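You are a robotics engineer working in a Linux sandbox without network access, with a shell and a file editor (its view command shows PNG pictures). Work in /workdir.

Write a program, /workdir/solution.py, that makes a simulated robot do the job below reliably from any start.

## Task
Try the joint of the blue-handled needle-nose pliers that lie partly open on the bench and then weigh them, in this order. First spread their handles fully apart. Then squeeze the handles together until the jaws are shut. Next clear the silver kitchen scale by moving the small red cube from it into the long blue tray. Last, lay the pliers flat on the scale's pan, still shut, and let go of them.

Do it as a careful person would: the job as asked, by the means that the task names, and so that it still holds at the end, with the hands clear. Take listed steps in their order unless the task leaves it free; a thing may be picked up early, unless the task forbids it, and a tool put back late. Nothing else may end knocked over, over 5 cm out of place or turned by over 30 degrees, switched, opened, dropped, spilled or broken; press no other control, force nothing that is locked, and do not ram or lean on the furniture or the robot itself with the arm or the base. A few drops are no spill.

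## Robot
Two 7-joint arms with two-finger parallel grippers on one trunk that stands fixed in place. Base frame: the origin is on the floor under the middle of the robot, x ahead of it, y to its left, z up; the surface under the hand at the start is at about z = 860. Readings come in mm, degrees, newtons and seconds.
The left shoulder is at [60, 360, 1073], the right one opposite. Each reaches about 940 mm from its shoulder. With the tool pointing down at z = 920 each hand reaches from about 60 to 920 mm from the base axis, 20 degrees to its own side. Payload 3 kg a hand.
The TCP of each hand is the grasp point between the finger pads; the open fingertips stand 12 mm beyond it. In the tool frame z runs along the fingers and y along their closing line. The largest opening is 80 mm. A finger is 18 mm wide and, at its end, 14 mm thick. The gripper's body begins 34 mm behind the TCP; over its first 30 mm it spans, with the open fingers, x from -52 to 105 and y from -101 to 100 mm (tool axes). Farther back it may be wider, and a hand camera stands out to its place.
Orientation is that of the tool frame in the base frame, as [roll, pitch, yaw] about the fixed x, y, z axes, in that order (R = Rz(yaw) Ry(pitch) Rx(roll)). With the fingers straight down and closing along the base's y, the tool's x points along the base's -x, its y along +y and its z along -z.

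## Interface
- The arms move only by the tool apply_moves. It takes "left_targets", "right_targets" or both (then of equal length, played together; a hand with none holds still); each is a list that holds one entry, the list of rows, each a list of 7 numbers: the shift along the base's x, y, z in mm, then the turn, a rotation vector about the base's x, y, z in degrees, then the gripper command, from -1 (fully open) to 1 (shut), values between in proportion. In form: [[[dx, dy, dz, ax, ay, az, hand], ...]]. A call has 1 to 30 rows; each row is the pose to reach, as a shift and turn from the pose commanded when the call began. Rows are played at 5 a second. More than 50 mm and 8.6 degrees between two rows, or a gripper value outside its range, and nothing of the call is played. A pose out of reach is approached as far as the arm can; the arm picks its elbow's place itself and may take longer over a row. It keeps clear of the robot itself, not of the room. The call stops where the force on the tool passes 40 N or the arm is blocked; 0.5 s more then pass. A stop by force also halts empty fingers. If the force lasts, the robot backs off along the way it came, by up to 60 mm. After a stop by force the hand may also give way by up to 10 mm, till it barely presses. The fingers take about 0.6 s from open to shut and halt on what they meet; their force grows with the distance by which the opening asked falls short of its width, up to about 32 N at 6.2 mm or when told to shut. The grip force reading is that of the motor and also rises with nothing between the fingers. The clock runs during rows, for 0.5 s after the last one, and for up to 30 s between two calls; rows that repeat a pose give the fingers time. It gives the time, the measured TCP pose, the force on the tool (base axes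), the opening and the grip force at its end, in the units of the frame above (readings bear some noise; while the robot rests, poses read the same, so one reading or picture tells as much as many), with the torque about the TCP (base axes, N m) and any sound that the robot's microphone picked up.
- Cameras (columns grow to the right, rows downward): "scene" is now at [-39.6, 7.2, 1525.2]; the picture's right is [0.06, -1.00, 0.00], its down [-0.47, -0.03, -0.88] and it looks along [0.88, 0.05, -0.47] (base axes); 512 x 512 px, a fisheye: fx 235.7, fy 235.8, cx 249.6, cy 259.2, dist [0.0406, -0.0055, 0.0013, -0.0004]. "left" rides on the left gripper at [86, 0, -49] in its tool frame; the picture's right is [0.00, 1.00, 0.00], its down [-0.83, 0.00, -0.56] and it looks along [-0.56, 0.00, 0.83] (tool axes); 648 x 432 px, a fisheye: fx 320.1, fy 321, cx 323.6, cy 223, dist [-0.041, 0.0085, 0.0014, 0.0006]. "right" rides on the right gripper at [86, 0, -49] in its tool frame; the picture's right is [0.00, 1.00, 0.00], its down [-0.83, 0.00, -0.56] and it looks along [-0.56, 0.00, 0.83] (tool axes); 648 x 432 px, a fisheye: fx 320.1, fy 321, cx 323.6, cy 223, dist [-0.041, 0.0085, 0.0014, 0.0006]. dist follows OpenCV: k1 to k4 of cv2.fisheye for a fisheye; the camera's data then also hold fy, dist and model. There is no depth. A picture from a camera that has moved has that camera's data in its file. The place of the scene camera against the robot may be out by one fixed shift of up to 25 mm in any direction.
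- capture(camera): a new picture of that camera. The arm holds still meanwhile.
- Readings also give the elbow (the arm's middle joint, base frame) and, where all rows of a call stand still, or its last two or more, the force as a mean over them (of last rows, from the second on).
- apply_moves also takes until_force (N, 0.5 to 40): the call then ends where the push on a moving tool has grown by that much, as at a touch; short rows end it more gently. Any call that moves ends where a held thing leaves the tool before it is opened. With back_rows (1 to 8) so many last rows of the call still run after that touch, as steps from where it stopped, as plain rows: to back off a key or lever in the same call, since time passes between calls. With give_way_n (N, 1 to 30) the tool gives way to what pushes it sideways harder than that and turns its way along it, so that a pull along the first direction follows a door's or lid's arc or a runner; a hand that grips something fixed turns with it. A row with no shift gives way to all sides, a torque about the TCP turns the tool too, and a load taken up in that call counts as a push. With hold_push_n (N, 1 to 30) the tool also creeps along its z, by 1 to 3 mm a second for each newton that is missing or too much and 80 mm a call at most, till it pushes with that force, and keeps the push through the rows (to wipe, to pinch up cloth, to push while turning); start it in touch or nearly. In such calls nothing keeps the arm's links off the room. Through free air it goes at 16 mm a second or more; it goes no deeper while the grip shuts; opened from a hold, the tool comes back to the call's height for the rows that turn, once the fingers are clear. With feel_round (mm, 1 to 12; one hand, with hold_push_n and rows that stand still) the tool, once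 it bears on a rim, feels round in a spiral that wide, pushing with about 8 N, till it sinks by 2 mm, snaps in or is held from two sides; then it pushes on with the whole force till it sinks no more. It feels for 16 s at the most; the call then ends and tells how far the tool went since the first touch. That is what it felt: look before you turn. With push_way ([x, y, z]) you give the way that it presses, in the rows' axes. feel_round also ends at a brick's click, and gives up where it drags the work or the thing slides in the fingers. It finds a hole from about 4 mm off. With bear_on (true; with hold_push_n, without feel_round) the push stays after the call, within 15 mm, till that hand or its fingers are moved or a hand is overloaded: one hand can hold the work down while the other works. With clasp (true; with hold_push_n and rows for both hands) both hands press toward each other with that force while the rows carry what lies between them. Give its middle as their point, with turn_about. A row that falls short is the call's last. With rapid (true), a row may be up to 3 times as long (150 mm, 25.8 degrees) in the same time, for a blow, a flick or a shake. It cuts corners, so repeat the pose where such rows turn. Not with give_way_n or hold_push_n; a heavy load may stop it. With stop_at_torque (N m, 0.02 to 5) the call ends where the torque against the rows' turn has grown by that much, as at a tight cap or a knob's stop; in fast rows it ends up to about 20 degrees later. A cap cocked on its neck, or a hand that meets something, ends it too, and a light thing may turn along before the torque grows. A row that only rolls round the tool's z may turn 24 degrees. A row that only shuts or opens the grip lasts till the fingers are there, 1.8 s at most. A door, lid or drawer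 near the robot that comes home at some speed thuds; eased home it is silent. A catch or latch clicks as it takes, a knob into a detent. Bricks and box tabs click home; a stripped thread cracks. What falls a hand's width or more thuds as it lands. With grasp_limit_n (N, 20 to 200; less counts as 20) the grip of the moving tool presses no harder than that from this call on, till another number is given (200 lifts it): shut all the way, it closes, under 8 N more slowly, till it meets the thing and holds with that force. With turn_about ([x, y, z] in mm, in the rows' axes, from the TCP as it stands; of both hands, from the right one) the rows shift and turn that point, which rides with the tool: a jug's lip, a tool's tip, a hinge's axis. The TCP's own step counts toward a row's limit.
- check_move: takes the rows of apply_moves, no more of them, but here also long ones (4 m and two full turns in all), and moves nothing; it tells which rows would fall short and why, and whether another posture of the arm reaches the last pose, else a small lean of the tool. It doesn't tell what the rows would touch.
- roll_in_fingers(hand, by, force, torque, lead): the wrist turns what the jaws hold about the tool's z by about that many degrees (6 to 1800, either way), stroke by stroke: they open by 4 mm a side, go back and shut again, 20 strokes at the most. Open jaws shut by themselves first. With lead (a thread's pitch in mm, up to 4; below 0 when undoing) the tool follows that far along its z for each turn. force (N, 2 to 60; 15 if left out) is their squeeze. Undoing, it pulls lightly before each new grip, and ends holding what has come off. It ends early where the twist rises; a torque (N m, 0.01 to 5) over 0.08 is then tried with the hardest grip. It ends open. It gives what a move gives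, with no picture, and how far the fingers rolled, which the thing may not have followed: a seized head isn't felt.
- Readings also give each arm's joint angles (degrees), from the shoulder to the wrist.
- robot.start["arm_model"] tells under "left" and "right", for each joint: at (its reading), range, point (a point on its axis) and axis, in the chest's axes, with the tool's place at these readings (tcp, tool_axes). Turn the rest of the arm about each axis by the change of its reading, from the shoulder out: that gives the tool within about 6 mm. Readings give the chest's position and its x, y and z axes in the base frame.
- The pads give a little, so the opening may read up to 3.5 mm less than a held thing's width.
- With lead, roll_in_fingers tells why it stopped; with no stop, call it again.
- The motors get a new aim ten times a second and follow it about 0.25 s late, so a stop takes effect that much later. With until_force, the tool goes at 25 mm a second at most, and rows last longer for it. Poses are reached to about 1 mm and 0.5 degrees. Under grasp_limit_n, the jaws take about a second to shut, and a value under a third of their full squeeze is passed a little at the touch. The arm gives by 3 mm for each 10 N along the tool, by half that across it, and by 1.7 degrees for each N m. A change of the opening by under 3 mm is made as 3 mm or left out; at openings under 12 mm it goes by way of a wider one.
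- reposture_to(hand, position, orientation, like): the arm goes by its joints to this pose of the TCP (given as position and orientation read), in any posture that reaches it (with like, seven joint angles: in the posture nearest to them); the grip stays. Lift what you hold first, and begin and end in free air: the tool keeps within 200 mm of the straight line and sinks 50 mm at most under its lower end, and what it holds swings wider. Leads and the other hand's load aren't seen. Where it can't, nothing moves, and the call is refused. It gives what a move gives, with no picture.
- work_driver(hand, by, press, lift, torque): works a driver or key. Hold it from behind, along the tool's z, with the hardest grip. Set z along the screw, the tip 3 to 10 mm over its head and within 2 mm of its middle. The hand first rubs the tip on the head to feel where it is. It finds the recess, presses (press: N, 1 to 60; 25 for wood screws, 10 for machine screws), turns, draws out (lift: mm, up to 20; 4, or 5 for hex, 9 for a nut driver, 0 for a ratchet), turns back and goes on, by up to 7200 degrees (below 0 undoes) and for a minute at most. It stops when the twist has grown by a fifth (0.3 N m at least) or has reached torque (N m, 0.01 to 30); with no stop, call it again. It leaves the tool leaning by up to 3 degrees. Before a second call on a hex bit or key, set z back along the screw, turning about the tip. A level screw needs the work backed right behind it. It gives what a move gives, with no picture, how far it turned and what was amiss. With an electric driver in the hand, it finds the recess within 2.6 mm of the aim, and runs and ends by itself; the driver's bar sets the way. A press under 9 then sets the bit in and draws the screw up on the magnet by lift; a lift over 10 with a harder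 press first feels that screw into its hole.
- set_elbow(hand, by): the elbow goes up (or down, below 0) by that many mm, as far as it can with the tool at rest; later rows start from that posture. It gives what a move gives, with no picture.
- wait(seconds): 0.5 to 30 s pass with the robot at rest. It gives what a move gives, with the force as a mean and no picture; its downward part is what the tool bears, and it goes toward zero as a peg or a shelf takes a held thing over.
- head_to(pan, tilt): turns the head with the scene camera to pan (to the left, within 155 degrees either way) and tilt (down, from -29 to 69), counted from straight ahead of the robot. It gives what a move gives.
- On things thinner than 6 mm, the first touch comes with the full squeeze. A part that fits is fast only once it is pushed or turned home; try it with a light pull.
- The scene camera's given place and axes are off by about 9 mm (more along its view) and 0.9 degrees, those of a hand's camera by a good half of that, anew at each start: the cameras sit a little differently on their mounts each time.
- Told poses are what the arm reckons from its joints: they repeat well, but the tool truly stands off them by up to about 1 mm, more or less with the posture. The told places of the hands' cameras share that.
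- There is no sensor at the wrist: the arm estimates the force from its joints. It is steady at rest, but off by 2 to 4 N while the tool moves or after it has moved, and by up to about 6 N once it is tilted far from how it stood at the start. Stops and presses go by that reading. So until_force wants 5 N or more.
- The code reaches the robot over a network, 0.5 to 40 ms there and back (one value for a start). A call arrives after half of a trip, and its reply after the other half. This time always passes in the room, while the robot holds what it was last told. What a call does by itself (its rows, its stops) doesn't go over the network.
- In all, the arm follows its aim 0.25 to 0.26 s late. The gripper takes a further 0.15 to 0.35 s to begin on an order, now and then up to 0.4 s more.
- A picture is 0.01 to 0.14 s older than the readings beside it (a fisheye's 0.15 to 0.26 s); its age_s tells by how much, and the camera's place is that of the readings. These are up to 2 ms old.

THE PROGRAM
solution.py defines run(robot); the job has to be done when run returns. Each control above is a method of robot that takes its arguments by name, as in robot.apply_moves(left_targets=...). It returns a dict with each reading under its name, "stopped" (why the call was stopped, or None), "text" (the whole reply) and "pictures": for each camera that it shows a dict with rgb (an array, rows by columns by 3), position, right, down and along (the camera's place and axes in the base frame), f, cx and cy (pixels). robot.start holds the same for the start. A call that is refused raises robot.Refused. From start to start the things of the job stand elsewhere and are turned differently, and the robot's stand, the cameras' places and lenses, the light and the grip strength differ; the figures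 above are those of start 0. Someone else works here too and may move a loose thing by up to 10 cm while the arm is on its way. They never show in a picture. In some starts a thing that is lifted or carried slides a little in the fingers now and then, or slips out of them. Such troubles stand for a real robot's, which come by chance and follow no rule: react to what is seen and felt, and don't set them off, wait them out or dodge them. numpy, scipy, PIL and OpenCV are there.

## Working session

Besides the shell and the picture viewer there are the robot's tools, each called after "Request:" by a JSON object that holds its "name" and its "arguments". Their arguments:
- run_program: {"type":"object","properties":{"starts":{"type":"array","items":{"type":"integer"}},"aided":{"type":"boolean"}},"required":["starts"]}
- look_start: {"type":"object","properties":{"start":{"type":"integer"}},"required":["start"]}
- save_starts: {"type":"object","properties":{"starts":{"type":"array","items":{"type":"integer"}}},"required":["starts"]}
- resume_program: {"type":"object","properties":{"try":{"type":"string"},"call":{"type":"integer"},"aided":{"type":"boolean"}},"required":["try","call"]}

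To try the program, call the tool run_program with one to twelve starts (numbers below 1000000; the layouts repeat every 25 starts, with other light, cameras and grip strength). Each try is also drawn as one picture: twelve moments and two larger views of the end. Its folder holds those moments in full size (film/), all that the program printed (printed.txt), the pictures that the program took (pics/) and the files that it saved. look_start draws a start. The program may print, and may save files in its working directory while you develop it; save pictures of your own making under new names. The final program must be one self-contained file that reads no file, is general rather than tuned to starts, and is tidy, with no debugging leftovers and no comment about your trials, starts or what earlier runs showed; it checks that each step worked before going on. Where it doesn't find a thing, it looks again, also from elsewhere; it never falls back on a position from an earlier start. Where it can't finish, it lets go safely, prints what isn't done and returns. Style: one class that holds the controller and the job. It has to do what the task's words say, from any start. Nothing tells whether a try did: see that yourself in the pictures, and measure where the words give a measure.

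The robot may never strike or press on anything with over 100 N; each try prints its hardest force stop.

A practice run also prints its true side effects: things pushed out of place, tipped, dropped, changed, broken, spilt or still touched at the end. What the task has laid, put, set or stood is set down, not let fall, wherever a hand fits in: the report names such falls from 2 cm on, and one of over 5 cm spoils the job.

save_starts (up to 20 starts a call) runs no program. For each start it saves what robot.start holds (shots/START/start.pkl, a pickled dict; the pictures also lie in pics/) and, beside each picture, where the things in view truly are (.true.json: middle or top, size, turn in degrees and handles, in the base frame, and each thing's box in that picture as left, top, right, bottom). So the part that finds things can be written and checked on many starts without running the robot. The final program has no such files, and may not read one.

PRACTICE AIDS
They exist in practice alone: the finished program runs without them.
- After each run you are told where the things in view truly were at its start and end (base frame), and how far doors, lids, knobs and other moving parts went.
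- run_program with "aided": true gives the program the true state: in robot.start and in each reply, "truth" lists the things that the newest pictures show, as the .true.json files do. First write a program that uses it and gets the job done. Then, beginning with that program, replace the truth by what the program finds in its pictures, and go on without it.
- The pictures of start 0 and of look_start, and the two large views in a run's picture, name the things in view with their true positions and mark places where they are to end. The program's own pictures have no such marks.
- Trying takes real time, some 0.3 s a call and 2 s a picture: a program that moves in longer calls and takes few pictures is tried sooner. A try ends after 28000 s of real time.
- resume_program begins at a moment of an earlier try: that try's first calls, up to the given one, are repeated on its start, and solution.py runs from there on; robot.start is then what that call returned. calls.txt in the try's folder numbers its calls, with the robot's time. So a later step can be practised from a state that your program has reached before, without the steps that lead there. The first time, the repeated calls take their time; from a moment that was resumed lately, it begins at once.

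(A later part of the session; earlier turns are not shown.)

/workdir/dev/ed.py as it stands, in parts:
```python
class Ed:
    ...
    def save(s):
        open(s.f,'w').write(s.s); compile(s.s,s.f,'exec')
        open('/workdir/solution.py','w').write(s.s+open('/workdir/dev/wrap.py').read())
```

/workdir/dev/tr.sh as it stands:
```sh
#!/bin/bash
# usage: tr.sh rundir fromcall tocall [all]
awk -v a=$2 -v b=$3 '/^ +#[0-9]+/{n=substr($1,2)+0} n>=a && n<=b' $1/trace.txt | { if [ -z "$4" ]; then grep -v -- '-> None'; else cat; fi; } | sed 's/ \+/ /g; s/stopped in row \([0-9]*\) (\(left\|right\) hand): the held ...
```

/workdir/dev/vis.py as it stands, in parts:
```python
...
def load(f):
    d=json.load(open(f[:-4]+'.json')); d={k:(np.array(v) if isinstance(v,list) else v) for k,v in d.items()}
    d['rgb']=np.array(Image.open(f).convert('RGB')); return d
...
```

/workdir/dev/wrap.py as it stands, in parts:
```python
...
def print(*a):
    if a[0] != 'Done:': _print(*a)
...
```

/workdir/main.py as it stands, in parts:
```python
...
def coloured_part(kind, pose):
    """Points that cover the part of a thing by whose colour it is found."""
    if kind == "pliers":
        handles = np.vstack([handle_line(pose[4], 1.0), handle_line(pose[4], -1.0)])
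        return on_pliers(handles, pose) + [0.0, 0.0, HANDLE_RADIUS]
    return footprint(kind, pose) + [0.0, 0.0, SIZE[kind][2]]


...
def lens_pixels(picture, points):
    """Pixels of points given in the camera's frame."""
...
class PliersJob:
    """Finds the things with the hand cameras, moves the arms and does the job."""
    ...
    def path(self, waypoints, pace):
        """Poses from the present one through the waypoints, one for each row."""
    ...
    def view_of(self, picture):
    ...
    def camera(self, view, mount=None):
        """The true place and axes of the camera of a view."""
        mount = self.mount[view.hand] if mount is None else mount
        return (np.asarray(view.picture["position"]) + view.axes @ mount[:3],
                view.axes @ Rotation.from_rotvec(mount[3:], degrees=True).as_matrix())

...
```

```bash
cd /workdir && dev/tr.sh runs/009_start2 67 123
```

```text
 #69 t95.7 7r [837.4 194.7 977.6] [179.8 7.7 -162.3] F[-0.8 -0.1 -2.5] op79.5 gf0.1 P[735 43 860 -14 -0 0 0] C[866 202 878 107]
 scale True [797.3 229.8 860.2 90.5] err [-2.7 -0.2 0.2 0.5] 0.66/1.00
 pliers True [734.9 40.8 860.2 346.7 0.8 0 -0 ] err [-0.1 -2.2 0.2 0.7 0.8 0 -0 ] 0.77/1.00
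 cube True [865.5 202 878.2 17.5] err [-0.5 -0 0.2 0.5] 1.00/1.00
 plan cube_plans 1.8s cost 43.3 grasp [863.5 201.4 898.5 17.5 20 0 ] op 58 w 30.0 goal [ 729.7 -115.6 863.2 -72.5] rel [ 729.1 -113.6 879 -72.5 20 0 ]
> transfer ['cube']
> take ['cube']
 #72 t97.9 3r [863.3 201.4 959.2] [-180.0 19.8 -162.7] F[-1.4 -1.8 -0.9] op57.7 gf0.2 P[735 43 860 -14 -0 0 0] C[853 258 878 104]
 #73 t100.8 12r [863.5 201.6 927.5] [-179.9 20.1 -162.4] F[-1.5 -2.2 0.3] op57.7 gf0.2 P[735 43 860 -14 -0 0 0] C[844 297 878 104]
> back_off []
 #75 t103.0 8r [863.5 201.8 997.9] [-179.9 20.1 -162.3] F[0.2 -2.0 -3.4] op57.7 gf0.1 P[735 43 860 -14 -0 0 0] C[844 297 878 104]
> survey []
 #76 t106.1 12r [640.1 -0.3 1199.8] [179.8 0.2 -179.9] F[-2.0 -1.3 -0.8] op79.5 gf0.1 P[735 43 860 -14 -0 0 0] C[844 297 878 104]
 scale S -> True [798 231.3 860.2 90.6] err [-2 1.3 0.2 0.6] 0.92/1.00
 tray S -> True [ 817.8 -113.6 860.2 0.1] err [-2.2 1.4 0.2 0.1] 0.98/1.00
 pliers S -> True [734.7 43.5 860.2 346.9 0.5 -0 -0 ] err [-0.3 0.5 0.2 0.9 0.5 -0 -0 ] 1.00/0.98
 cube S -> True [843.3 298.3 878.2 10.5] err [-0.7 1.3 0.2 -3.5] 1.00/1.00
< back_off False
> look_at ['cube']
 #78 t110.0 13r [828.5 298.1 978.1] [179.8 0.2 -179.8] F[-1.3 0.3 -1.4] op79.5 gf0.1 P[735 43 860 -14 -0 0 0] C[844 297 878 104]
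 scale True [798.8 229.5 860.2 89.6] err [-1.2 -0.5 0.2 -0.4] 0.81/1.00
 pliers True [734.6 39.8 860.2 346.7 1.1 -0 -0 ] err [-0.4 -3.2 0.2 0.7 1.1 -0 -0 ] 0.64/1.00
 cube True [843.9 295.8 878.2 14 ] err [-0.1 -1.2 0.2 0 ] 1.00/0.98
< clear_scale False
> clear_scale []
 plan cube_plans 2.1s cost 38.9 grasp [843.4 297.8 898.5 284 20 0 ] op 58 w 30.0 goal [ 727.8 -113.8 863.2 14 ] rel [ 727.3 -111.8 879 284 20 0 ]
> look_at ['cube']
 #81 t114.0 12r [836.2 326.1 978.5] [-179.7 8.0 103.7] F[0.0 -0.7 -0.9] op79.5 gf0.1 P[735 43 860 -14 -0 0 0] C[844 297 878 104]
 scale True [800.8 231.7 860.2 88.9] err [ 0.8 1.7 0.2 -1.1] 0.61/0.98
 cube True [844.1 297.2 878.2 13.5] err [ 0.1 0.2 0.2 -0.5] 1.00/1.00
 plan cube_plans 2.1s cost 34.3 grasp [843.7 299.2 898.5 283.5 20 0 ] op 58 w 30.0 goal [ 727.8 -113.8 863.2 13.5] rel [ 727.3 -111.8 879 283.5 20 0 ]
> transfer ['cube']
> take ['cube']
 #84 t116.2 3r [843.9 299.7 958.6] [179.8 19.9 103.6] F[-0.4 0.5 -0.3] op57.7 gf0.0 P[735 43 860 -14 -0 0 0] C[844 297 878 104]
 #85 t119.1 12r [843.8 298.4 928.2] [-179.7 19.9 103.3] F[-0.3 1.0 -0.7] op57.7 gf0.1 P[735 43 860 -14 -0 0 0] C[844 297 878 104]
 hover 0.24/0.56
 #87 t121.9 11r [843.9 299.1 898.8] [179.8 19.9 103.6] F[0.7 0.8 -0.4] op57.7 gf0.2 P[735 43 860 -14 -0 0 0] C[844 297 878 104]
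 #88 t124.2 9r [843.8 299.6 898.9] [179.8 20.3 103.6] F[0.3 0.7 -0.8] op30.0 gf0.7 P[735 43 860 -14 -0 0 0] C[845 297 878 104]
 #89 t125.5 3r [843.8 299.6 898.9] [179.8 20.3 103.6] F[0.4 0.8 -0.8] op30.0 gf40.4 P[735 43 860 -14 -0 0 0] C[845 297 878 104]
 #90 t126.7 3r [843.2 298.5 920.5] [179.8 19.8 103.6] F[0.2 2.3 -2.5] op30.0 gf40.8 P[735 43 860 -14 -0 0 0] C[844 296 900 104]
 #91 t128.9 5r [833.3 262.6 920.2] [-179.7 20.1 103.3] F[0.7 -0.4 -2.2] op28.9 gf40.6 P[735 43 860 -14 -0 0 0] C[834 260 878 101]
 #92 t130.4 5r [822.5 224.3 920.3] [179.8 20.1 103.6] F[0.1 0.7 -2.2] op28.5 gf40.8 P[735 43 860 -14 -0 0 0] C[823 222 878 102]
 #93 t131.9 5r [812.1 186.8 920.6] [-179.7 20.0 103.3] F[0.6 2.4 -1.3] op28.5 gf40.9 P[735 43 860 -14 -0 0 0] C[813 185 879 102]
 #94 t133.4 5r [800.9 150.1 920.7] [179.8 20.1 103.7] F[0.1 1.2 -1.9] op28.5 gf41.0 P[735 43 860 -14 -0 0 0] C[802 148 879 102]
 #95 t134.9 5r [790.7 112.8 920.7] [179.8 19.6 103.3] F[1.1 2.2 -1.7] op28.5 gf40.6 P[735 43 860 -14 -0 0 0] C[792 110 878 102]
 #96 t136.5 5r [780.7 74.2 919.7] [-179.6 20.1 103.5] F[-1.3 3.0 -2.4] op28.5 gf40.8 P[735 43 860 -14 -0 0 0] C[782 72 878 102]
 #97 t138.0 5r [769.6 37.7 920.9] [179.9 20.2 103.4] F[-0.6 1.1 -2.8] op28.5 gf40.2 P[735 43 860 -14 -0 0 0] C[771 35 879 102]
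 #98 t139.5 5r [758.9 0.1 920.9] [179.9 19.7 103.5] F[-0.4 0.7 -2.5] op28.5 gf41.0 P[735 43 860 -14 -0 0 0] C[760 -2 879 102]
 #99 t141.0 5r [747.8 -36.9 919.8] [-180.0 20.2 103.5] F[0.2 2.0 -1.5] op28.5 gf41.0 P[735 43 860 -14 -0 0 0] C[749 -39 878 102]
 #100 t142.6 5r [738.4 -74.4 920.5] [-180.0 20.2 103.5] F[-0.3 1.6 -2.3] op28.5 gf40.4 P[735 43 860 -14 -0 0 0] C[739 -77 878 102]
 #101 t144.1 5r [727.6 -111.8 920.6] [180.0 19.8 103.6] F[0.4 2.2 -1.1] op28.5 gf40.9 P[735 43 860 -14 -0 0 0] C[ 729 -114 879 102]
 tray False [ 817.8 -113.6 860.2 0.1] err [ -4.2 51.4 0.2 -12.9] 0.31/0.27
 #103 t150.7 30r [823.9 231.4 920.7] [180.0 19.8 103.6] F[-0.3 -1.0 -1.2] op28.5 gf40.8 P[735 43 860 -14 -0 0 0] C[825 229 879 102]
 #104 t152.6 7r [843.8 298.7 920.2] [180.0 20.2 103.5] F[0.6 0.2 -0.5] op28.5 gf40.2 P[735 43 860 -14 -0 0 0] C[844 296 878 102]
 #105 t153.8 10r [843.9 298.6 920.1] [180.0 20.2 103.5] F[0.6 0.5 -0.8] op28.5 gf41.1 TOUCH@3 P[735 43 860 -14 -0 0 0] C[845 296 878 102]
> release []
 #106 t155.7 6r [844.0 298.5 920.1] [180.0 20.2 103.5] F[0.5 0.2 -0.8] op43.7 gf0.0 P[735 43 860 -14 -0 0 0] C[845 296 878 102]
 #107 t157.8 8r [843.7 299.0 989.8] [179.9 20.2 103.5] F[0.4 1.4 -4.2] op43.7 gf0.0 P[735 43 860 -14 -0 0 0] C[845 296 878 102]
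> survey []
 #108 t161.0 13r [639.8 0.1 1200.0] [-179.9 0.0 179.9] F[-0.1 1.7 -2.4] op79.5 gf0.0 P[735 43 860 -14 -0 0 0] C[845 296 878 102]
 scale S -> True [797.5 228.6 860.2 90.1] err [-2.5 -1.4 0.2 0.1] 0.91/1.00
 tray S -> True [ 821.6 -161 860.2 9.2] err [-0.4 4 0.2 -3.8] 0.96/0.91
 pliers S -> True [734.5 41.4 860.2 346.4 0.5 -0 -0 ] err [-0.5 -1.6 0.2 0.4 0.5 -0 -0 ] 1.00/0.99
 cube S -> True [843.3 294.6 878.2 12.4] err [-1.7 -1.4 0.2 0.4] 1.00/1.00
> look_at ['cube']
 #110 t164.4 13r [829.0 294.4 978.1] [-179.9 -0.1 179.8] F[-0.1 0.6 -1.2] op79.5 gf0.0 P[735 43 860 -14 -0 0 0] C[845 296 878 102]
 scale True [798.9 229.6 860.2 89.7] err [-1.1 -0.4 0.2 -0.3] 0.81/1.00
 pliers True [734.5 40.3 860.2 346.7 0.9 -0 -0 ] err [-0.5 -2.7 0.2 0.7 0.9 -0 -0 ] 0.76/1.00
 cube True [844.2 295.7 878.2 12.1] err [-0.8 -0.3 0.2 0.1] 1.00/0.98
< clear_scale False
> clear_scale []
 plan cube_plans 4.5s cost 78.5 grasp [842.2 295.2 898.5 12.1 20 0 ] op 58 w 30.0 goal [ 703.1 -180.2 863.2 -17.9] rel [ 701.2 -179.5 879 -17.9 20 0 ]
> look_at ['cube']
 #113 t168.2 4r [814.1 289.4 978.9] [-179.7 7.8 -167.9] F[0.3 -1.1 -0.4] op79.5 gf0.1 P[735 43 860 -14 -0 0 0] C[845 296 878 102]
 scale True [798.5 228.9 860.2 90 ] err [-1.5 -1.1 0.2 -0 ] 0.76/1.00
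 cube True [844.5 295.3 878.2 11.6] err [-0.5 -0.7 0.2 -0.4] 1.00/1.00
 plan cube_plans 4.5s cost 77.7 grasp [842.5 294.9 898.5 11.6 20 0 ] op 58 w 30.0 goal [ 703.1 -180.2 863.2 -18.4] rel [ 701.2 -179.5 879 -18.4 20 0 ]
> transfer ['cube']
> take ['cube']
 #116 t171.7 3r [842.5 294.5 957.6] [179.8 20.0 -168.5] F[-0.9 -1.7 -1.2] op57.7 gf0.2 P[735 43 860 -14 -0 0 0] C[845 296 878 102]
 #117 t174.4 11r [842.8 294.8 928.5] [179.8 20.0 -168.5] F[-0.8 -2.5 1.0] op57.7 gf0.3 P[735 43 860 -14 -0 0 0] C[845 296 878 102]
> back_off []
 #119 t176.6 8r [842.2 294.7 998.5] [179.8 20.0 -168.5] F[-0.7 -2.8 -2.2] op57.7 gf0.0 P[735 43 860 -14 -0 0 0] C[845 296 878 102]
> survey []
 #120 t179.7 13r [639.8 0.8 1200.6] [179.8 0.2 -179.8] F[-0.7 1.7 -1.7] op79.5 gf0.1 P[735 43 860 -14 -0 0 0] C[845 296 878 102]
 scale S -> True [796 230.7 860.2 90.4] err [-4 0.7 0.2 0.4] 0.91/1.00
 tray S -> True [ 819 -163.3 860.2 12.7] err [-3 1.7 0.2 -0.3] 0.97/1.00
 pliers S -> True [734.2 43.2 860.2 346.5 0.6 -0 0 ] err [-0.8 0.2 0.2 0.5 0.6 -0 0 ] 1.00/1.00
 cube S -> True [841.8 296.8 878.2 10.3] err [-3.2 0.8 0.2 -1.7] 1.00/1.00
< back_off False
> look_at ['cube']
 #122 t183.1 13r [827.3 296.7 977.1] [-179.7 -0.1 -179.9] F[0.1 0.2 -0.6] op79.5 gf0.1 P[735 43 860 -14 -0 0 0] C[845 296 878 102]
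 scale True [799.1 230.6 860.2 89.4] err [-0.9 0.6 0.2 -0.6] 0.80/0.99
 pliers True [734.9 41.5 860.2 346.9 0.9 -0 -0 ] err [-0.1 -1.5 0.2 0.9 0.9 -0 -0 ] 0.76/1.00
 cube True [844.2 296.3 878.2 12.1] err [-0.8 0.3 0.2 0.1] 1.00/0.99
< clear_scale False
> clear_scale []
 plan cube_plans 4.5s cost 77.8 grasp [842.2 295.8 898.5 12.1 20 0 ] op 58 w 30.0 goal [ 702 -189.8 863.2 -17.9] rel [ 700 -189.1 879 -17.9 20 0 ]
> look_at ['cube']
```

```bash
cd /workdir && cat dev/vis.py; cat dev/mont.py; cat dev/masks.py; python -c "
import pickle
for r in ['009_start3','009_start2','009_start5']:
    V=pickle.load(open(f'runs/{r}/views.pkl','rb')); print(r,[v['n'] for v in V])"
```

```text
import numpy as np, cv2, json
from PIL import Image
def load(f):
    d=json.load(open(f[:-4]+'.json')); d={k:(np.array(v) if isinstance(v,list) else v) for k,v in d.items()}
    d['rgb']=np.array(Image.open(f).convert('RGB')); return d
def project(c,P):
    d=P-c['position']; x=d@c['right']; y=d@c['down']; z=d@c['along']
    r=np.hypot(x,y)+1e-9; th=np.arctan2(r,z); k=c['dist']; t2=th*th
    td=th*(1+t2*(k[0]+t2*(k[1]+t2*(k[2]+t2*k[3]))))
    return np.stack([c['cx']+c['f']*td*x/r, c['cy']+c['fy']*td*y/r],-1)
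def top(c,ctr,yaw,z,w,h,res):
    a=np.radians(yaw); u=np.array([np.cos(a),np.sin(a),0]); v=np.array([np.sin(a),-np.cos(a),0])
    X,Y=np.meshgrid(np.arange(-w/2,w/2,res),np.arange(-h/2,h/2,res))
    P=np.array([ctr[0],ctr[1],z])+X[...,None]*u+Y[...,None]*v
    uv=project(c,P).astype(np.float32)
    return cv2.remap(c['rgb'],uv[...,0],uv[...,1],cv2.INTER_CUBIC)
import sys,glob
from PIL import Image
d=sys.argv[1]; pat=sys.argv[2] if len(sys.argv)>2 else '*left.png'
fs=sorted(glob.glob(f'{d}/pics/{pat}'))
if len(sys.argv)>3: fs=eval('fs['+sys.argv[3]+']')
w,h=486,324; n=4
im=Image.new('RGB',(w*n,h*((len(fs)+n-1)//n)))
from PIL import ImageDraw
for i,f in enumerate(fs):
    a=Image.open(f).resize((w,h),Image.LANCZOS); ImageDraw.Draw(a).text((3,3),f.split('/')[-1],fill=(255,255,0)); im.paste(a,((i%n)*w,(i//n)*h))
im.save('/tmp/a.png')
import sys; sys.path.insert(0,'dev'); sys.path.insert(0,'.')
from offline import *
from PIL import Image, ImageDraw
def paint(v):
    im=(v.picture['rgb']*0.35).astype(np.uint8)
    for k,c in [('scale',(200,200,200)),('tray',(0,220,220)),('pliers',(60,60,255)),('cube',(255,0,0))]:
        im[v.evidence[k]>0]=c
    im[v.evidence['wood']==0]=(0,60,0)
    return im
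if __name__=='__main__':
  ss=list(map(int,sys.argv[1:])); out=[]
  for s in ss:
    r=R(); r.start=pickle.load(open(f'shots/{s}/start.pkl','rb'))
    j=PliersJob(r); j.hand='left'
    v=j.view_of(r.start['pictures']['left']); a=Image.fromarray(paint(v)); ImageDraw.Draw(a).text((3,3),str(s),fill=(255,255,0)); out.append(np.array(a))
  while len(out)%3: out.append(out[0]*0)
  Image.fromarray(np.vstack([np.hstack(out[i:i+3]) for i in range(0,len(out),3)])).save('/tmp/a.png')
009_start3 [3, 5, 7, 10, 14, 23, 26, 30, 36, 39, 43, 50, 53, 57, 60, 62, 65, 69, 72, 74, 77, 81, 84, 86, 89, 93, 96, 98, 101, 105, 108, 110, 113, 117, 120, 122, 125, 129, 141, 143, 145, 147, 149, 151]
009_start2 [3, 5, 7, 10, 14, 24, 27, 31, 40, 43, 47, 53, 56, 60, 67, 70, 74, 77, 79, 82, 86, 102, 109, 111, 114, 118, 121, 123, 126, 130, 133, 135, 138, 142, 145, 147, 150, 154, 157, 159, 162, 166, 169, 171, 174, 178, 181, 183]
009_start5 [3, 5, 7, 10, 14, 24, 27, 31, 40, 43, 47, 53, 56, 60, 67, 70, 74, 88, 94, 97, 101, 106, 108, 110, 112, 114, 116, 117, 123, 125, 128, 130, 132, 136, 139, 141, 144, 148, 153, 158, 160, 163, 167, 172, 174, 180, 182, 185, 189, 194, 196, 198, 200, 202, 204, 206, 208, 209, 214, 216]
```

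```bash
cd /workdir && dev/tr.sh runs/009_start5 94 216 | grep -v -E '^ (scale|tray|cube) ' | cut -c1-190
```

```text
 #96 t137.3 9r [640.6 62.9 960.2] [-180.0 -0.2 88.3] F[3.1 -0.7 1.2] op80.0 gf0.0 P[639 -6 860 89 -0 0 0] C[ 738 -157 864 48]
 pliers True [639.8 -7.4 860.4 89 0.5 -0 -0 ] err [ 0.8 -1.4 0.4 -0 0.5 -0 -0 ] 1.00/1.00
 plan weighing_plans 0.3s cost 4.2 grasp [639.8 -5.9 873.9 269 0 0 ] op 36 w 14.5 goal [718.7 184.8 878.4 407.8 0 0 0 ] rel [719.7 185.9 891.9 587.8 0 0 ]
> transfer ['pliers']
> take ['pliers']
 #99 t139.3 4r [640.3 -6.5 933.9] [179.6 0.1 88.9] F[2.8 -0.8 1.2] op36.3 gf0.0 P[639 -6 860 89 -0 0 0] C[ 738 -157 864 48]
 #100 t142.3 12r [639.6 -6.0 904.6] [-179.9 0.1 88.9] F[1.1 -0.3 2.4] op36.3 gf0.1 P[639 -6 860 89 -0 0 0] C[ 738 -157 864 48]
 hover 0.97/1.00
 #102 t145.3 12r [639.5 -5.4 873.6] [-179.8 -0.2 89.3] F[1.4 0.0 1.5] op36.3 gf0.0 P[639 -6 860 89 -0 0 0] C[ 738 -157 864 48]
 #103 t147.5 8r [639.6 -5.4 873.7] [-179.9 -0.2 89.3] F[1.6 -0.2 1.5] op14.6 gf30.2 P[639 -6 860 89 -0 0 0] C[ 738 -157 864 48]
 #104 t148.6 3r [639.6 -5.4 873.7] [-179.9 -0.2 89.3] F[1.6 -0.1 1.5] op14.6 gf29.7 P[639 -6 860 89 -0 0 0] C[ 738 -157 864 48]
 #105 t149.9 4r [639.8 -6.8 906.3] [-179.9 -0.1 88.8] F[2.4 -0.1 1.9] op14.6 gf30.2 P[640 -8 892 89 -0 3 0] C[ 738 -157 864 48]
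 held [ 640.2 -8.6 892 -271.3 1.1 -3.4 2.5] exp [ 639.8 -8.3 892.8 -271.2 0.5 -0 -0 ] true [640 -8 892 89 -0 3 0] sag 8.4 0.95/1.00
 #107 t151.6 5r [656.1 33.3 907.6] [180.0 0.1 81.0] F[1.6 -1.6 1.1] op14.6 gf30.1 P[656 32 893 81 -0 3 0] C[ 738 -157 864 48]
 held [ 656.2 31.4 893.6 -279.1 1 -3.8 2.1] exp [ 655.9 31.8 894.1 -279 0.5 -0 -0 ] true [656 32 893 81 -0 3 0] sag 8.6 0.95/1.00
 #109 t153.3 5r [671.3 70.4 906.3] [180.0 0.3 72.2] F[1.7 -0.4 1.9] op14.6 gf30.0 P[671 69 892 72 -0 3 0] C[ 738 -157 864 48]
 held [ 671.4 68.2 892.4 -287.9 0.5 -3.1 5.2] exp [ 670.8 69 892.8 -287.8 0.5 -0 -0 ] true [671 69 892 72 -0 3 0] sag 8.6 0.95/1.00
 #111 t155.0 5r [687.8 109.1 907.4] [-180.0 -0.5 64.5] F[1.9 -1.6 -1.5] op14.6 gf30.3 P[688 108 893 64 -0 3 0] C[ 738 -157 864 48]
 held [ 688.9 110.3 897.4 -295.8 0.4 -5.2 4.9] exp [ 687.2 107.7 893.9 -295.5 0.5 -0 -0 ] true [688 108 893 64 -0 3 0] sag 8.5 0.92/1.00
 #113 t156.7 5r [704.1 148.3 906.4] [179.8 0.2 55.7] F[2.5 -0.2 0.8] op14.6 gf30.4 P[704 147 892 56 -0 3 0] C[ 738 -157 864 48]
 held [ 705.9 150.1 897.1 -304.6 0.5 -6.8 5.1] exp [ 703.3 147.1 892.9 -304.3 0.5 -0 -0 ] true [704 147 892 56 -0 3 0] sag 10.8 0.91/1.00
 #115 t158.4 5r [719.7 185.3 906.6] [-179.9 0.2 48.1] F[1.4 -0.6 1.0] op14.6 gf30.3 P[719 185 893 48 -0 3 0] C[ 738 -157 864 48]
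 #118 t162.9 19r [639.7 -5.9 907.1] [180.0 0.0 88.8] F[2.1 0.2 0.4] op14.6 gf30.2 P[640 -7 893 89 -0 3 0] C[ 738 -157 864 48]
 #119 t166.2 13r [640.3 -6.0 873.7] [-180.0 -0.4 88.8] F[3.6 0.2 3.6] op14.6 gf30.4 TOUCH@13 P[640 -7 860 89 -0 0 0] C[ 738 -157 864 48]
> release []
 #120 t167.9 6r [640.2 -6.2 873.7] [180.0 -0.3 88.8] F[3.5 -0.4 3.3] op28.6 gf0.1 P[640 -7 860 89 0 0 0] C[ 738 -157 864 48]
 #121 t170.0 8r [640.4 -6.2 943.6] [180.0 -0.3 88.8] F[2.1 -1.1 0.4] op28.6 gf0.1 P[640 -7 860 89 0 0 0] C[ 738 -157 864 48]
> survey []
 #122 t173.8 16r [639.4 -0.4 1199.8] [179.9 0.0 180.0] F[2.5 -1.0 1.9] op79.8 gf0.1 P[640 -7 860 89 0 0 0] C[ 738 -157 864 48]
 pliers S -> True [640.5 -7.6 860.4 88.6 0.2 -0 0 ] err [ 0.5 -0.6 0.4 -0.4 0.2 -0 0 ] 1.00/1.00
> look_at ['pliers']
 #124 t176.1 8r [627.9 47.7 960.3] [179.9 0.0 179.9] F[1.0 -0.2 1.3] op79.8 gf0.2 P[640 -7 860 89 0 0 0] C[ 738 -157 864 48]
 pliers True [639.9 -7.3 860.4 88.7 0.5 -0 -0 ] err [-0.1 -0.3 0.4 -0.3 0.5 -0 -0 ] 1.00/1.00
< weigh_pliers False
> weigh_pliers []
 plan weighing_plans 0.3s cost 49.1 grasp [641.8 74.7 873.9 268.7 0 0 ] op 75 w 55.37553568100194 goal [729.8 181.6 878.4 412.2 0 0 0 ] rel [780.1 246.4 891.9 592.2 0 0 ]
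> look_at ['pliers']
 #127 t179.9 15r [641.5 61.9 961.2] [-179.7 -0.3 88.9] F[1.0 0.0 2.5] op79.8 gf0.2 P[640 -7 860 89 0 0 0] C[ 738 -157 864 48]
 pliers True [640.6 -7.8 860.4 89 0.3 -0 -0 ] err [ 0.6 -0.8 0.4 -0 0.3 -0 -0 ] 1.00/1.00
> survey []
 #129 t183.7 15r [639.6 0.0 1199.6] [179.9 0.2 179.9] F[3.0 0.0 1.5] op79.8 gf0.0 P[640 -7 860 89 0 0 0] C[ 738 -157 864 48]
 pliers S -> True [642.3 -7.6 860.4 88.6 0.3 -0 0 ] err [ 2.3 -0.6 0.4 -0.4 0.3 -0 0 ] 1.00/0.99
 #131 t186.2 9r [631.0 55.2 960.4] [-179.9 -0.1 147.7] F[2.1 -0.8 3.1] op79.8 gf0.0 P[640 -7 860 89 0 0 0] C[ 738 -157 864 48]
 pliers True [639.5 -7.5 860.4 88.8 0.5 -0 0 ] err [-0.5 -0.5 0.4 -0.2 0.5 -0 0 ] 1.00/1.00
 plan weighing_plans 0.3s cost 47.7 grasp [641.2 74.5 873.9 268.8 0 0 ] op 75 w 55.37553568100194 goal [720.2 187.8 878.4 406.7 0 0 0 ] rel [776.4 247.6 891.9 586.7 0 0 ]
> transfer ['pliers']
> take ['pliers']
 #134 t189.2 11r [641.5 75.1 933.7] [179.9 0.1 88.6] F[1.0 -1.5 0.6] op75.8 gf0.0 P[635 -46 860 113 0.1 0 0 ] C[ 738 -157 864 48]
 #135 t191.9 11r [641.3 74.2 904.2] [-180.0 0.1 89.2] F[2.4 -0.8 2.8] op75.8 gf0.0 P[635 -46 860 113 0.1 0 0 ] C[ 738 -157 864 48]
> back_off []
 #137 t194.2 8r [640.8 74.1 974.5] [-180.0 0.1 89.2] F[1.8 -1.1 0.7] op75.8 gf0.0 P[635 -46 860 113 0.1 0 0 ] C[ 738 -157 864 48]
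> survey []
 #138 t197.5 14r [639.9 -0.3 1199.5] [-179.8 -0.1 -179.9] F[1.2 0.5 1.1] op79.8 gf0.0 P[635 -46 860 113 0.1 0 0 ] C[ 738 -157 864 48]
 pliers S -> True [635.1 -46.2 860.4 113.5 0.7 -0 0 ] err [ 0.1 -0.2 0.4 0.6 0.6 -0 0 ] 1.00/1.00
< back_off False
> look_at ['pliers']
 #140 t200.8 8r [599.4 4.2 960.8] [179.6 -0.2 -180.0] F[1.5 0.8 2.0] op79.8 gf0.2 P[635 -46 860 113 0.1 0 0 ] C[ 738 -157 864 48]
 pliers True [635 -46.2 860.4 113.4 0.7 -0 0 ] err [-0 -0.2 0.4 0.5 0.6 -0 0 ] 1.00/1.00
< weigh_pliers False
> weigh_pliers []
 plan weighing_plans 0.3s cost 30.5 grasp [634.4 -44.8 873.9 293.4 0 0 ] op 36 w 14.5 goal [777.5 184.3 878.4 136.2 0 0 0 ] rel [776.4 185.3 891.9 316.2 0 0 ]
> look_at ['pliers']
 #143 t203.8 11r [607.8 17.9 959.9] [179.9 -0.1 113.5] F[1.6 -0.3 0.8] op79.8 gf0.0 P[635 -46 860 113 0.1 0 0 ] C[ 738 -157 864 48]
 pliers True [635 -46.3 860.4 113.4 0.5 -0 -0 ] err [ 0 -0.3 0.4 0.4 0.4 -0 -0 ] 1.00/1.00
 plan weighing_plans 0.3s cost 23.9 grasp [634.4 -44.9 873.9 293.4 0 0 ] op 36 w 14.5 goal [773.4 188.2 878.4 134.6 0 0 0 ] rel [772.4 189.3 891.9 314.6 0 0 ]
> transfer ['pliers']
> take ['pliers']
 #146 t205.9 4r [634.0 -44.9 933.9] [-179.6 0.1 113.3] F[1.5 0.0 2.5] op36.1 gf0.0 P[635 -46 860 113 0.1 0 0 ] C[ 738 -157 864 48]
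 #147 t208.8 12r [634.1 -44.9 904.1] [179.9 0.3 113.3] F[3.2 -0.4 2.5] op36.1 gf0.1 P[635 -46 860 113 0.1 0 0 ] C[ 738 -157 864 48]
 hover 0.97/1.00
 #149 t211.8 12r [634.5 -45.4 873.7] [179.8 -0.2 113.3] F[2.4 -0.5 3.5] op36.1 gf0.2 P[635 -46 860 113 0.1 0 0 ] C[ 738 -157 864 48]
 #150 t214.7 8r [634.7 -44.6 874.0] [-180.0 -0.3 113.3] F[2.1 -0.4 2.8] op14.6 gf30.3 P[635 -46 860 113 -0 0 0] C[ 738 -157 864 48]
 #151 t215.8 3r [634.7 -44.6 874.0] [-180.0 -0.3 113.3] F[2.1 -0.4 2.6] op14.6 gf29.7 P[635 -46 860 113 -0 0 0] C[ 738 -157 864 48]
 #152 t217.4 5r [634.6 -45.7 914.0] [-180.0 -0.2 113.3] F[1.6 -1.4 -0.3] op14.6 gf29.8 P[635 -47 900 113 -0 0 0] C[ 738 -157 864 48]
 held [ 636.5 -47.8 898.5 -246.6 0.8 0.9 3.4] exp [ 635.2 -47.1 900.5 -246.7 0.5 -0 -0 ] true [635 -47 900 113 -0 0 0] sag 3.1 0.97/1.00
 #154 t219.1 5r [653.6 -10.8 913.9] [-179.8 0.2 116.7] F[0.5 -1.5 1.8] op0.0 gf23.1 LEFT@5 P[650 -27 860 115 -0 0 0] C[ 738 -157 864 48]
> release []
 #155 t222.2 10r [653.6 -10.9 913.9] [-179.8 0.2 116.7] F[0.5 -1.5 1.9] op27.9 gf0.1 P[650 -27 860 115 0 0 0] C[ 738 -157 864 48]
 #156 t224.3 8r [654.0 -11.2 983.7] [-179.8 0.2 116.7] F[1.5 -1.0 0.1] op27.9 gf0.0 P[650 -27 860 115 0 0 0] C[ 738 -157 864 48]
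> survey []
 #157 t227.1 11r [639.6 0.3 1200.5] [-179.9 0.1 179.9] F[2.7 -1.6 1.5] op80.0 gf0.1 P[650 -27 860 115 0 0 0] C[ 738 -157 864 48]
 pliers S -> True [ 650.7 -26.8 855.1 -246.3 1.1 -4.3 -1.7] err [ 0.7 0.2 -4.9 -1.3 1.1 -4.3 -1.7] 1.00/1.00
> look_at ['pliers']
 #159 t229.7 9r [614.1 23.6 954.9] [-179.9 0.1 179.8] F[1.9 0.5 1.7] op80.0 gf0.0 P[650 -27 860 115 0 0 0] C[ 738 -157 864 48]
 pliers True [ 650.7 -27.2 859.1 -246.2 0.7 -1.6 -1.8] err [ 0.7 -0.2 -0.9 -1.2 0.7 -1.6 -1.8] 1.00/1.00
< weigh_pliers False
> weigh_pliers []
 plan weighing_plans 0.3s cost 6.1 grasp [650.1 -25.9 873.9 -66.2 0 0 ] op 36 w 14.5 goal [776.5 184 878.4 135.3 0 0 0 ] rel [775.4 185.1 891.9 315.3 0 0 ]
> look_at ['pliers']
 #162 t232.8 12r [622.7 36.7 959.1] [179.8 -0.2 113.9] F[0.7 -0.8 2.6] op80.0 gf0.0 P[650 -27 860 115 0 0 0] C[ 738 -157 864 48]
 pliers True [ 651.1 -30 858.7 -245.1 1.8 -3.7 -0.3] err [ 1.1 -3 -1.3 -0.1 1.8 -3.7 -0.3] 1.00/1.00
 plan weighing_plans 0.3s cost 3.4 grasp [650.5 -28.6 873.9 -65.1 0 0 ] op 36 w 14.5 goal [772.7 186.9 878.4 135.3 0 0 0 ] rel [771.6 187.9 891.9 315.3 0 0 ]
> transfer ['pliers']
> take ['pliers']
 #165 t234.4 4r [650.3 -28.7 933.3] [-179.8 0.1 115.1] F[1.8 0.1 1.8] op36.5 gf0.2 P[650 -27 860 115 0 0 0] C[ 738 -157 864 48]
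 #166 t237.1 11r [650.3 -28.8 904.1] [-179.8 0.1 115.1] F[1.3 -0.9 2.6] op36.5 gf0.0 P[650 -27 860 115 0 0 0] C[ 738 -157 864 48]
 hover 0.98/1.00
 #168 t240.2 12r [650.6 -28.7 874.4] [179.8 0.0 114.8] F[1.5 0.6 2.2] op36.5 gf0.0 P[650 -27 860 115 0 0 0] C[ 738 -157 864 48]
 #169 t242.5 8r [650.6 -28.7 874.5] [179.8 0.0 114.8] F[1.6 0.7 2.1] op15.2 gf17.4 P[650 -27 860 115 -0 0 0] C[ 738 -157 864 48]
 #170 t243.6 3r [650.6 -28.7 874.5] [179.8 0.0 114.7] F[1.6 0.7 2.2] op14.8 gf30.3 P[650 -27 860 115 -0 0 0] C[ 738 -157 864 48]
 #171 t245.2 5r [650.4 -28.7 915.6] [179.8 0.0 114.8] F[0.9 1.1 -0.5] op14.8 gf29.8 P[650 -27 900 115 -0 8 0] C[ 738 -157 864 48]
 held [ 651.2 -28.6 898.8 -245.5 1.6 -7.3 3.7] exp [ 651 -30.1 900.4 -245.2 1.8 -3.7 -0.3] true [650 -27 900 115 -0 8 0] sag 10.0 0.95/1.00
 #173 t246.9 5r [671.3 7.9 914.7] [-180.0 -0.1 118.3] F[0.4 -0.2 2.2] op15.0 gf29.9 P[671 9 898 118 -0 11 0] C[ 738 -157 864 48]
 held [ 671.7 7.6 896.5 -242 1.5 -11.3 4.3] exp [ 672 6.6 899.5 -241.7 1.8 -3.7 -0.3] true [671 9 898 118 -0 11 0] sag 18.9 0.98/1.00
 #175 t248.6 5r [649.7 -29.1 916.2] [180.0 0.1 115.1] F[1.9 -0.1 1.1] op15.0 gf29.9 P[649 -28 900 115 -0 12 0] C[ 738 -157 864 48]
 #176 t252.3 16r [650.6 -28.5 874.8] [180.0 0.0 114.7] F[1.6 0.5 1.9] op14.7 gf30.2 TOUCH@16 P[650 -27 860 114 -0 1 0] C[ 738 -157 864 48]
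> release []
 #177 t254.0 6r [650.6 -28.5 874.9] [180.0 0.1 114.7] F[1.6 0.5 2.6] op28.7 gf0.2 P[650 -27 860 114 0 0 0] C[ 738 -157 864 48]
 #178 t256.1 8r [650.6 -28.6 944.9] [180.0 0.1 114.7] F[2.3 -0.1 2.6] op28.7 gf0.1 P[650 -27 860 114 0 0 0] C[ 738 -157 864 48]
> survey []
 #179 t259.1 12r [639.4 -0.1 1200.6] [-179.7 -0.4 179.9] F[2.2 -0.5 1.9] op80.0 gf0.0 P[650 -27 860 114 0 0 0] C[ 738 -157 864 48]
 pliers S -> True [ 651.2 -26.8 854.7 -247 1.3 -4.9 -1.5] err [ 1.2 0.2 -5.3 -1 1.3 -4.9 -1.5] 1.00/1.00
> look_at ['pliers']
 #181 t261.6 9r [616.3 24.3 953.7] [179.6 -0.2 179.9] F[3.4 -1.3 0.2] op80.0 gf0.0 P[650 -27 860 114 0 0 0] C[ 738 -157 864 48]
 pliers True [ 651.1 -27.6 859 -246.7 0.9 -1.4 -1.1] err [ 1.1 -0.6 -1 -0.7 0.9 -1.4 -1.1] 1.00/1.00
< weigh_pliers False
> weigh_pliers []
 plan weighing_plans 0.3s cost 46.2 grasp [618.7 47.7 873.9 -66.7 0 0 ] op 75 w 55.37553568100194 goal [777 183.5 878.4 135.6 0 0 0 ] rel [718.4 240.8 891.9 315.6 0 0 ]
> look_at ['pliers']
 #184 t264.8 12r [624.2 36.1 959.4] [179.9 -0.1 113.5] F[0.0 0.0 2.5] op80.0 gf0.0 P[650 -27 860 114 0 0 0] C[ 738 -157 864 48]
 pliers True [ 651.2 -30.5 858.6 -245.6 2 -4.3 -0.5] err [ 1.2 -3.5 -1.4 0.4 2 -4.3 -0.5] 1.00/1.00
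 plan weighing_plans 0.2s cost 42.1 grasp [617.5 44 873.9 -65.6 0 0 ] op 75 w 55.37553568100194 goal [772.2 186.6 878.4 135.1 0 0 0 ] rel [714.3 244.4 891.9 315.1 0 0 ]
> transfer ['pliers']
> take ['pliers']
 #187 t266.0 2r [616.7 44.1 933.6] [-179.9 0.2 114.2] F[2.6 -0.8 3.2] op75.0 gf0.0 P[650 -27 860 114 0 0 0] C[ 738 -157 864 48]
 #188 t268.7 11r [617.9 44.4 903.8] [-179.9 -0.1 114.5] F[1.8 1.3 2.9] op75.0 gf0.0 P[650 -27 860 114 0 0 0] C[ 738 -157 864 48]
 hover 1.00/0.98
 #190 t271.6 11r [617.7 43.8 874.6] [-179.9 -0.1 114.5] F[1.9 0.7 3.2] op75.0 gf0.0 P[650 -27 860 114 0 0 0] C[ 738 -157 864 48]
 #191 t273.9 7r [617.6 43.8 874.5] [-180.0 -0.1 114.5] F[1.8 0.7 3.3] op56.0 gf17.7 P[650 -27 860 114 -0 0 0] C[ 738 -157 864 48]
 #192 t275.1 3r [617.6 43.8 874.5] [-180.0 -0.1 114.5] F[1.8 0.6 3.3] op55.6 gf29.9 P[650 -27 860 114 -0 0 0] C[ 738 -157 864 48]
 #193 t276.2 3r [617.1 43.6 895.9] [-179.9 -0.1 114.5] F[1.9 1.3 -0.1] op55.6 gf29.2 P[650 -28 881 114 -0 0 0] C[ 738 -157 864 48]
 held [ 651.2 -29.5 883.4 -245.2 2.3 -4.1 -0.6] exp [ 651 -30.8 880.6 -245.5 2 -4.3 -0.5] true [650 -28 881 114 -0 0 0] sag -3.0 0.70/0.98
 #195 t277.5 3r [618.0 44.0 916.4] [180.0 -0.1 114.0] F[0.9 -0.4 0.7] op55.6 gf29.2 P[650 -27 902 114 -0 0 0] C[ 738 -157 864 48]
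 held [ 651.4 -30 903.7 -245.9 2.5 -4.3 -1.2] exp [ 651.3 -30.7 901.1 -246 2 -4.3 -0.5] true [650 -27 902 114 -0 0 0] sag -2.1 0.70/0.97
 #197 t279.1 5r [634.2 77.4 916.5] [179.9 0.1 117.8] F[2.6 -1.5 1.8] op55.6 gf29.4 P[670 8 902 118 -0 0 0] C[ 738 -157 864 48]
 held [ 671.8 5.3 904.2 -242.2 2.5 -4.7 -1.4] exp [ 672.3 5.1 901.2 -242.2 2 -4.3 -0.5] true [670 8 902 118 -0 0 0] sag -1.7 0.69/0.98
 #199 t280.8 5r [649.3 110.9 917.0] [180.0 0.2 121.6] F[0.7 -1.3 1.3] op55.6 gf28.9 P[690 44 903 122 -0 0 0] C[ 738 -157 864 48]
 held [ 692.3 41.2 905 -238.4 2.7 -5.1 0.4] exp [ 692.1 41.3 901.7 -238.4 2 -4.3 -0.5] true [690 44 903 122 -0 0 0] sag -1.7 0.69/0.97
 #201 t282.5 5r [665.9 143.9 916.7] [-180.0 0.0 124.6] F[0.6 -0.7 -0.1] op55.6 gf29.5 P[710 80 902 125 -0 0 0] C[ 738 -157 864 48]
 held [ 712.8 77.2 904.3 -235.2 2.6 -4.8 0.6] exp [ 712.3 76.6 901.4 -235.4 2 -4.3 -0.5] true [710 80 902 125 -0 0 0] sag -1.8 0.69/0.96
 #203 t284.2 5r [681.7 178.0 917.0] [-179.9 -0.2 128.2] F[1.8 -1.2 0.7] op55.6 gf29.3 P[730 116 902 128 -0 0 0] C[ 738 -157 864 48]
 held [ 732.4 113.9 904.4 -231.7 2.5 -4.6 0.3] exp [ 732.3 113.7 901.7 -231.8 2 -4.3 -0.5] true [730 116 902 128 -0 0 0] sag -2.2 0.70/0.99
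 #205 t285.8 5r [698.5 211.2 916.2] [180.0 0.2 131.6] F[0.7 -1.4 1.2] op55.6 gf29.2 P[750 153 902 132 -0 0 0] C[ 738 -157 864 48]
 held [ 752.9 150.6 903.8 -228.3 2.4 -4.8 -0.1] exp [ 752.8 150 900.9 -228.4 2 -4.3 -0.5] true [750 153 902 132 -0 0 0] sag -2.1 0.70/0.99
 #207 t287.5 5r [714.3 244.1 917.2] [180.0 0.1 135.1] F[2.3 -1.0 -0.2] op55.6 gf29.3 P[770 189 903 135 -0 0 0] C[ 738 -157 864 48]
 #210 t290.5 11r [714.0 244.6 892.7] [180.0 0.1 135.1] F[1.3 -0.7 1.6] op55.6 gf28.9 TOUCH@11 P[769 189 878 135 -0 0 0] C[ 738 -157 864 48]
> release []
 #211 t292.4 6r [714.0 244.6 892.6] [180.0 0.1 135.1] F[1.2 -0.5 1.3] op69.7 gf0.0 P[769 189 878 135 0 0 0] C[ 738 -157 864 48]
 #212 t294.6 8r [713.4 244.8 962.6] [180.0 0.1 135.1] F[1.9 -1.2 1.8] op69.7 gf0.2 P[769 189 878 135 0 0 0] C[ 738 -157 864 48]
> look_at ['pliers']
 #213 t296.0 2r [723.2 236.0 977.7] [180.0 0.1 135.1] F[1.8 -0.5 0.4] op79.7 gf0.0 P[769 189 878 135 0 0 0] C[ 738 -157 864 48]
 pliers True [770.5 188.2 878.4 135 0.5 -0 -0 ] err [ 1.5 -0.8 0.4 -0 0.5 -0 -0 ] 1.00/0.99
< weigh_pliers True
> check_result []
> survey []
 #215 t299.0 11r [639.4 0.0 1200.4] [-180.0 0.0 -179.8] F[0.9 -0.1 2.5] op79.7 gf0.1 P[769 189 878 135 0 0 0] C[ 738 -157 864 48]
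 pliers S -> True [770.3 188.7 878.4 135.2 0.4 -0 0 ] err [ 1.3 -0.3 0.4 0.2 0.4 -0 0 ] 1.00/1.00
< check_result True
```

```bash
cd /workdir && cat > dev/show.py <<'EOF'
import sys,pickle; sys.path.insert(0,'.'); sys.path.insert(0,'dev')
import numpy as np, cv2
from PIL import Image, ImageDraw
from main import *
class R:
    Refused=Exception
_job={}
def job_for(run,v):
    if run not in _job:
        r=R(); r.start={'left_opening':80,'right_opening':80,'pictures':{'left':v['picture'],'right':v['picture']}}
        _job[run]=PliersJob(r)
    j=_job[run]; j.hand=v['hand']; j.pose=lambda: v['pose']; j.opening=lambda: v['opening']
    j.mount[j.hand]=v['mount']; j.things={k:p.copy() for k,p in v['things'].items()}; j.bench=v['bench']
    j.calibrated={j.hand} if v['mount'].any() else set()
    return j
_V={}
def get(run,n):
    if run not in _V: _V[run]=pickle.load(open(f'runs/{run}/views.pkl','rb'))
    v=next(v for v in _V[run] if v['n']==n); j=job_for(run,v); return j,j.view_of(v['picture']),v
def paint(v):
    im=(v.picture['rgb']*0.35).astype(np.uint8)
    for k,c in [('scale',(200,200,200)),('tray',(0,220,220)),('pliers',(60,60,255)),('cube',(255,0,0))]:
        im[v.evidence[k]>0]=c
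    im[v.evidence['wood']==0]=(0,60,0)
    return im
if __name__=='__main__':
    rows=[]
    for a in sys.argv[1:]:
        run,n=a.split(':'); j,view,v=get(run,int(n))
        raw=Image.fromarray(v['picture']['rgb'].copy()); ImageDraw.Draw(raw).text((3,3),a,fill=(255,255,0))
        m=paint(view)
        for k,p in v['things'].items():
            eye,axes=j.camera(view); c,r=lens_pixels(view.picture,(coloured_part(k,p)-eye)@axes)
            for x,y in zip(c,r):
                if 0<=x<648 and 0<=y<432: m[int(y),int(x)]=(255,255,0)
        rows.append(np.hstack([np.array(raw),m]))
    Image.fromarray(np.vstack(rows)).save('/tmp/a.png')
EOF
python dev/show.py 009_start3:57 009_start3:141 009_start2:102; dev/tr.sh runs/009_start5 115 118;  dev/tr.sh runs/009_start5 127 128
```

```text
 #115 t158.4 5r [719.7 185.3 906.6] [-179.9 0.2 48.1] F[1.4 -0.6 1.0] op14.6 gf30.3 P[719 185 893 48 -0 3 0] C[ 738 -157 864 48]
 scale True [764.4 243.3 860.4 78.8] err [ 14.4 13.3 0.4 -11.2] 0.22/0.95
 #118 t162.9 19r [639.7 -5.9 907.1] [180.0 0.0 88.8] F[2.1 0.2 0.4] op14.6 gf30.2 P[640 -7 893 89 -0 3 0] C[ 738 -157 864 48]
 #127 t179.9 15r [641.5 61.9 961.2] [-179.7 -0.3 88.9] F[1.0 0.0 2.5] op79.8 gf0.2 P[640 -7 860 89 0 0 0] C[ 738 -157 864 48]
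 scale True [743.7 231.4 860.4 91.9] err [-6.3 1.4 0.4 1.9] 0.26/0.99
 tray False [ 728 -211.2 860.4 90.3] err [-7 -1.2 0.4 1.3] 0.19/0.86
 pliers True [640.6 -7.8 860.4 89 0.3 -0 -0 ] err [ 0.6 -0.8 0.4 -0 0.3 -0 -0 ] 1.00/1.00
> survey []
```

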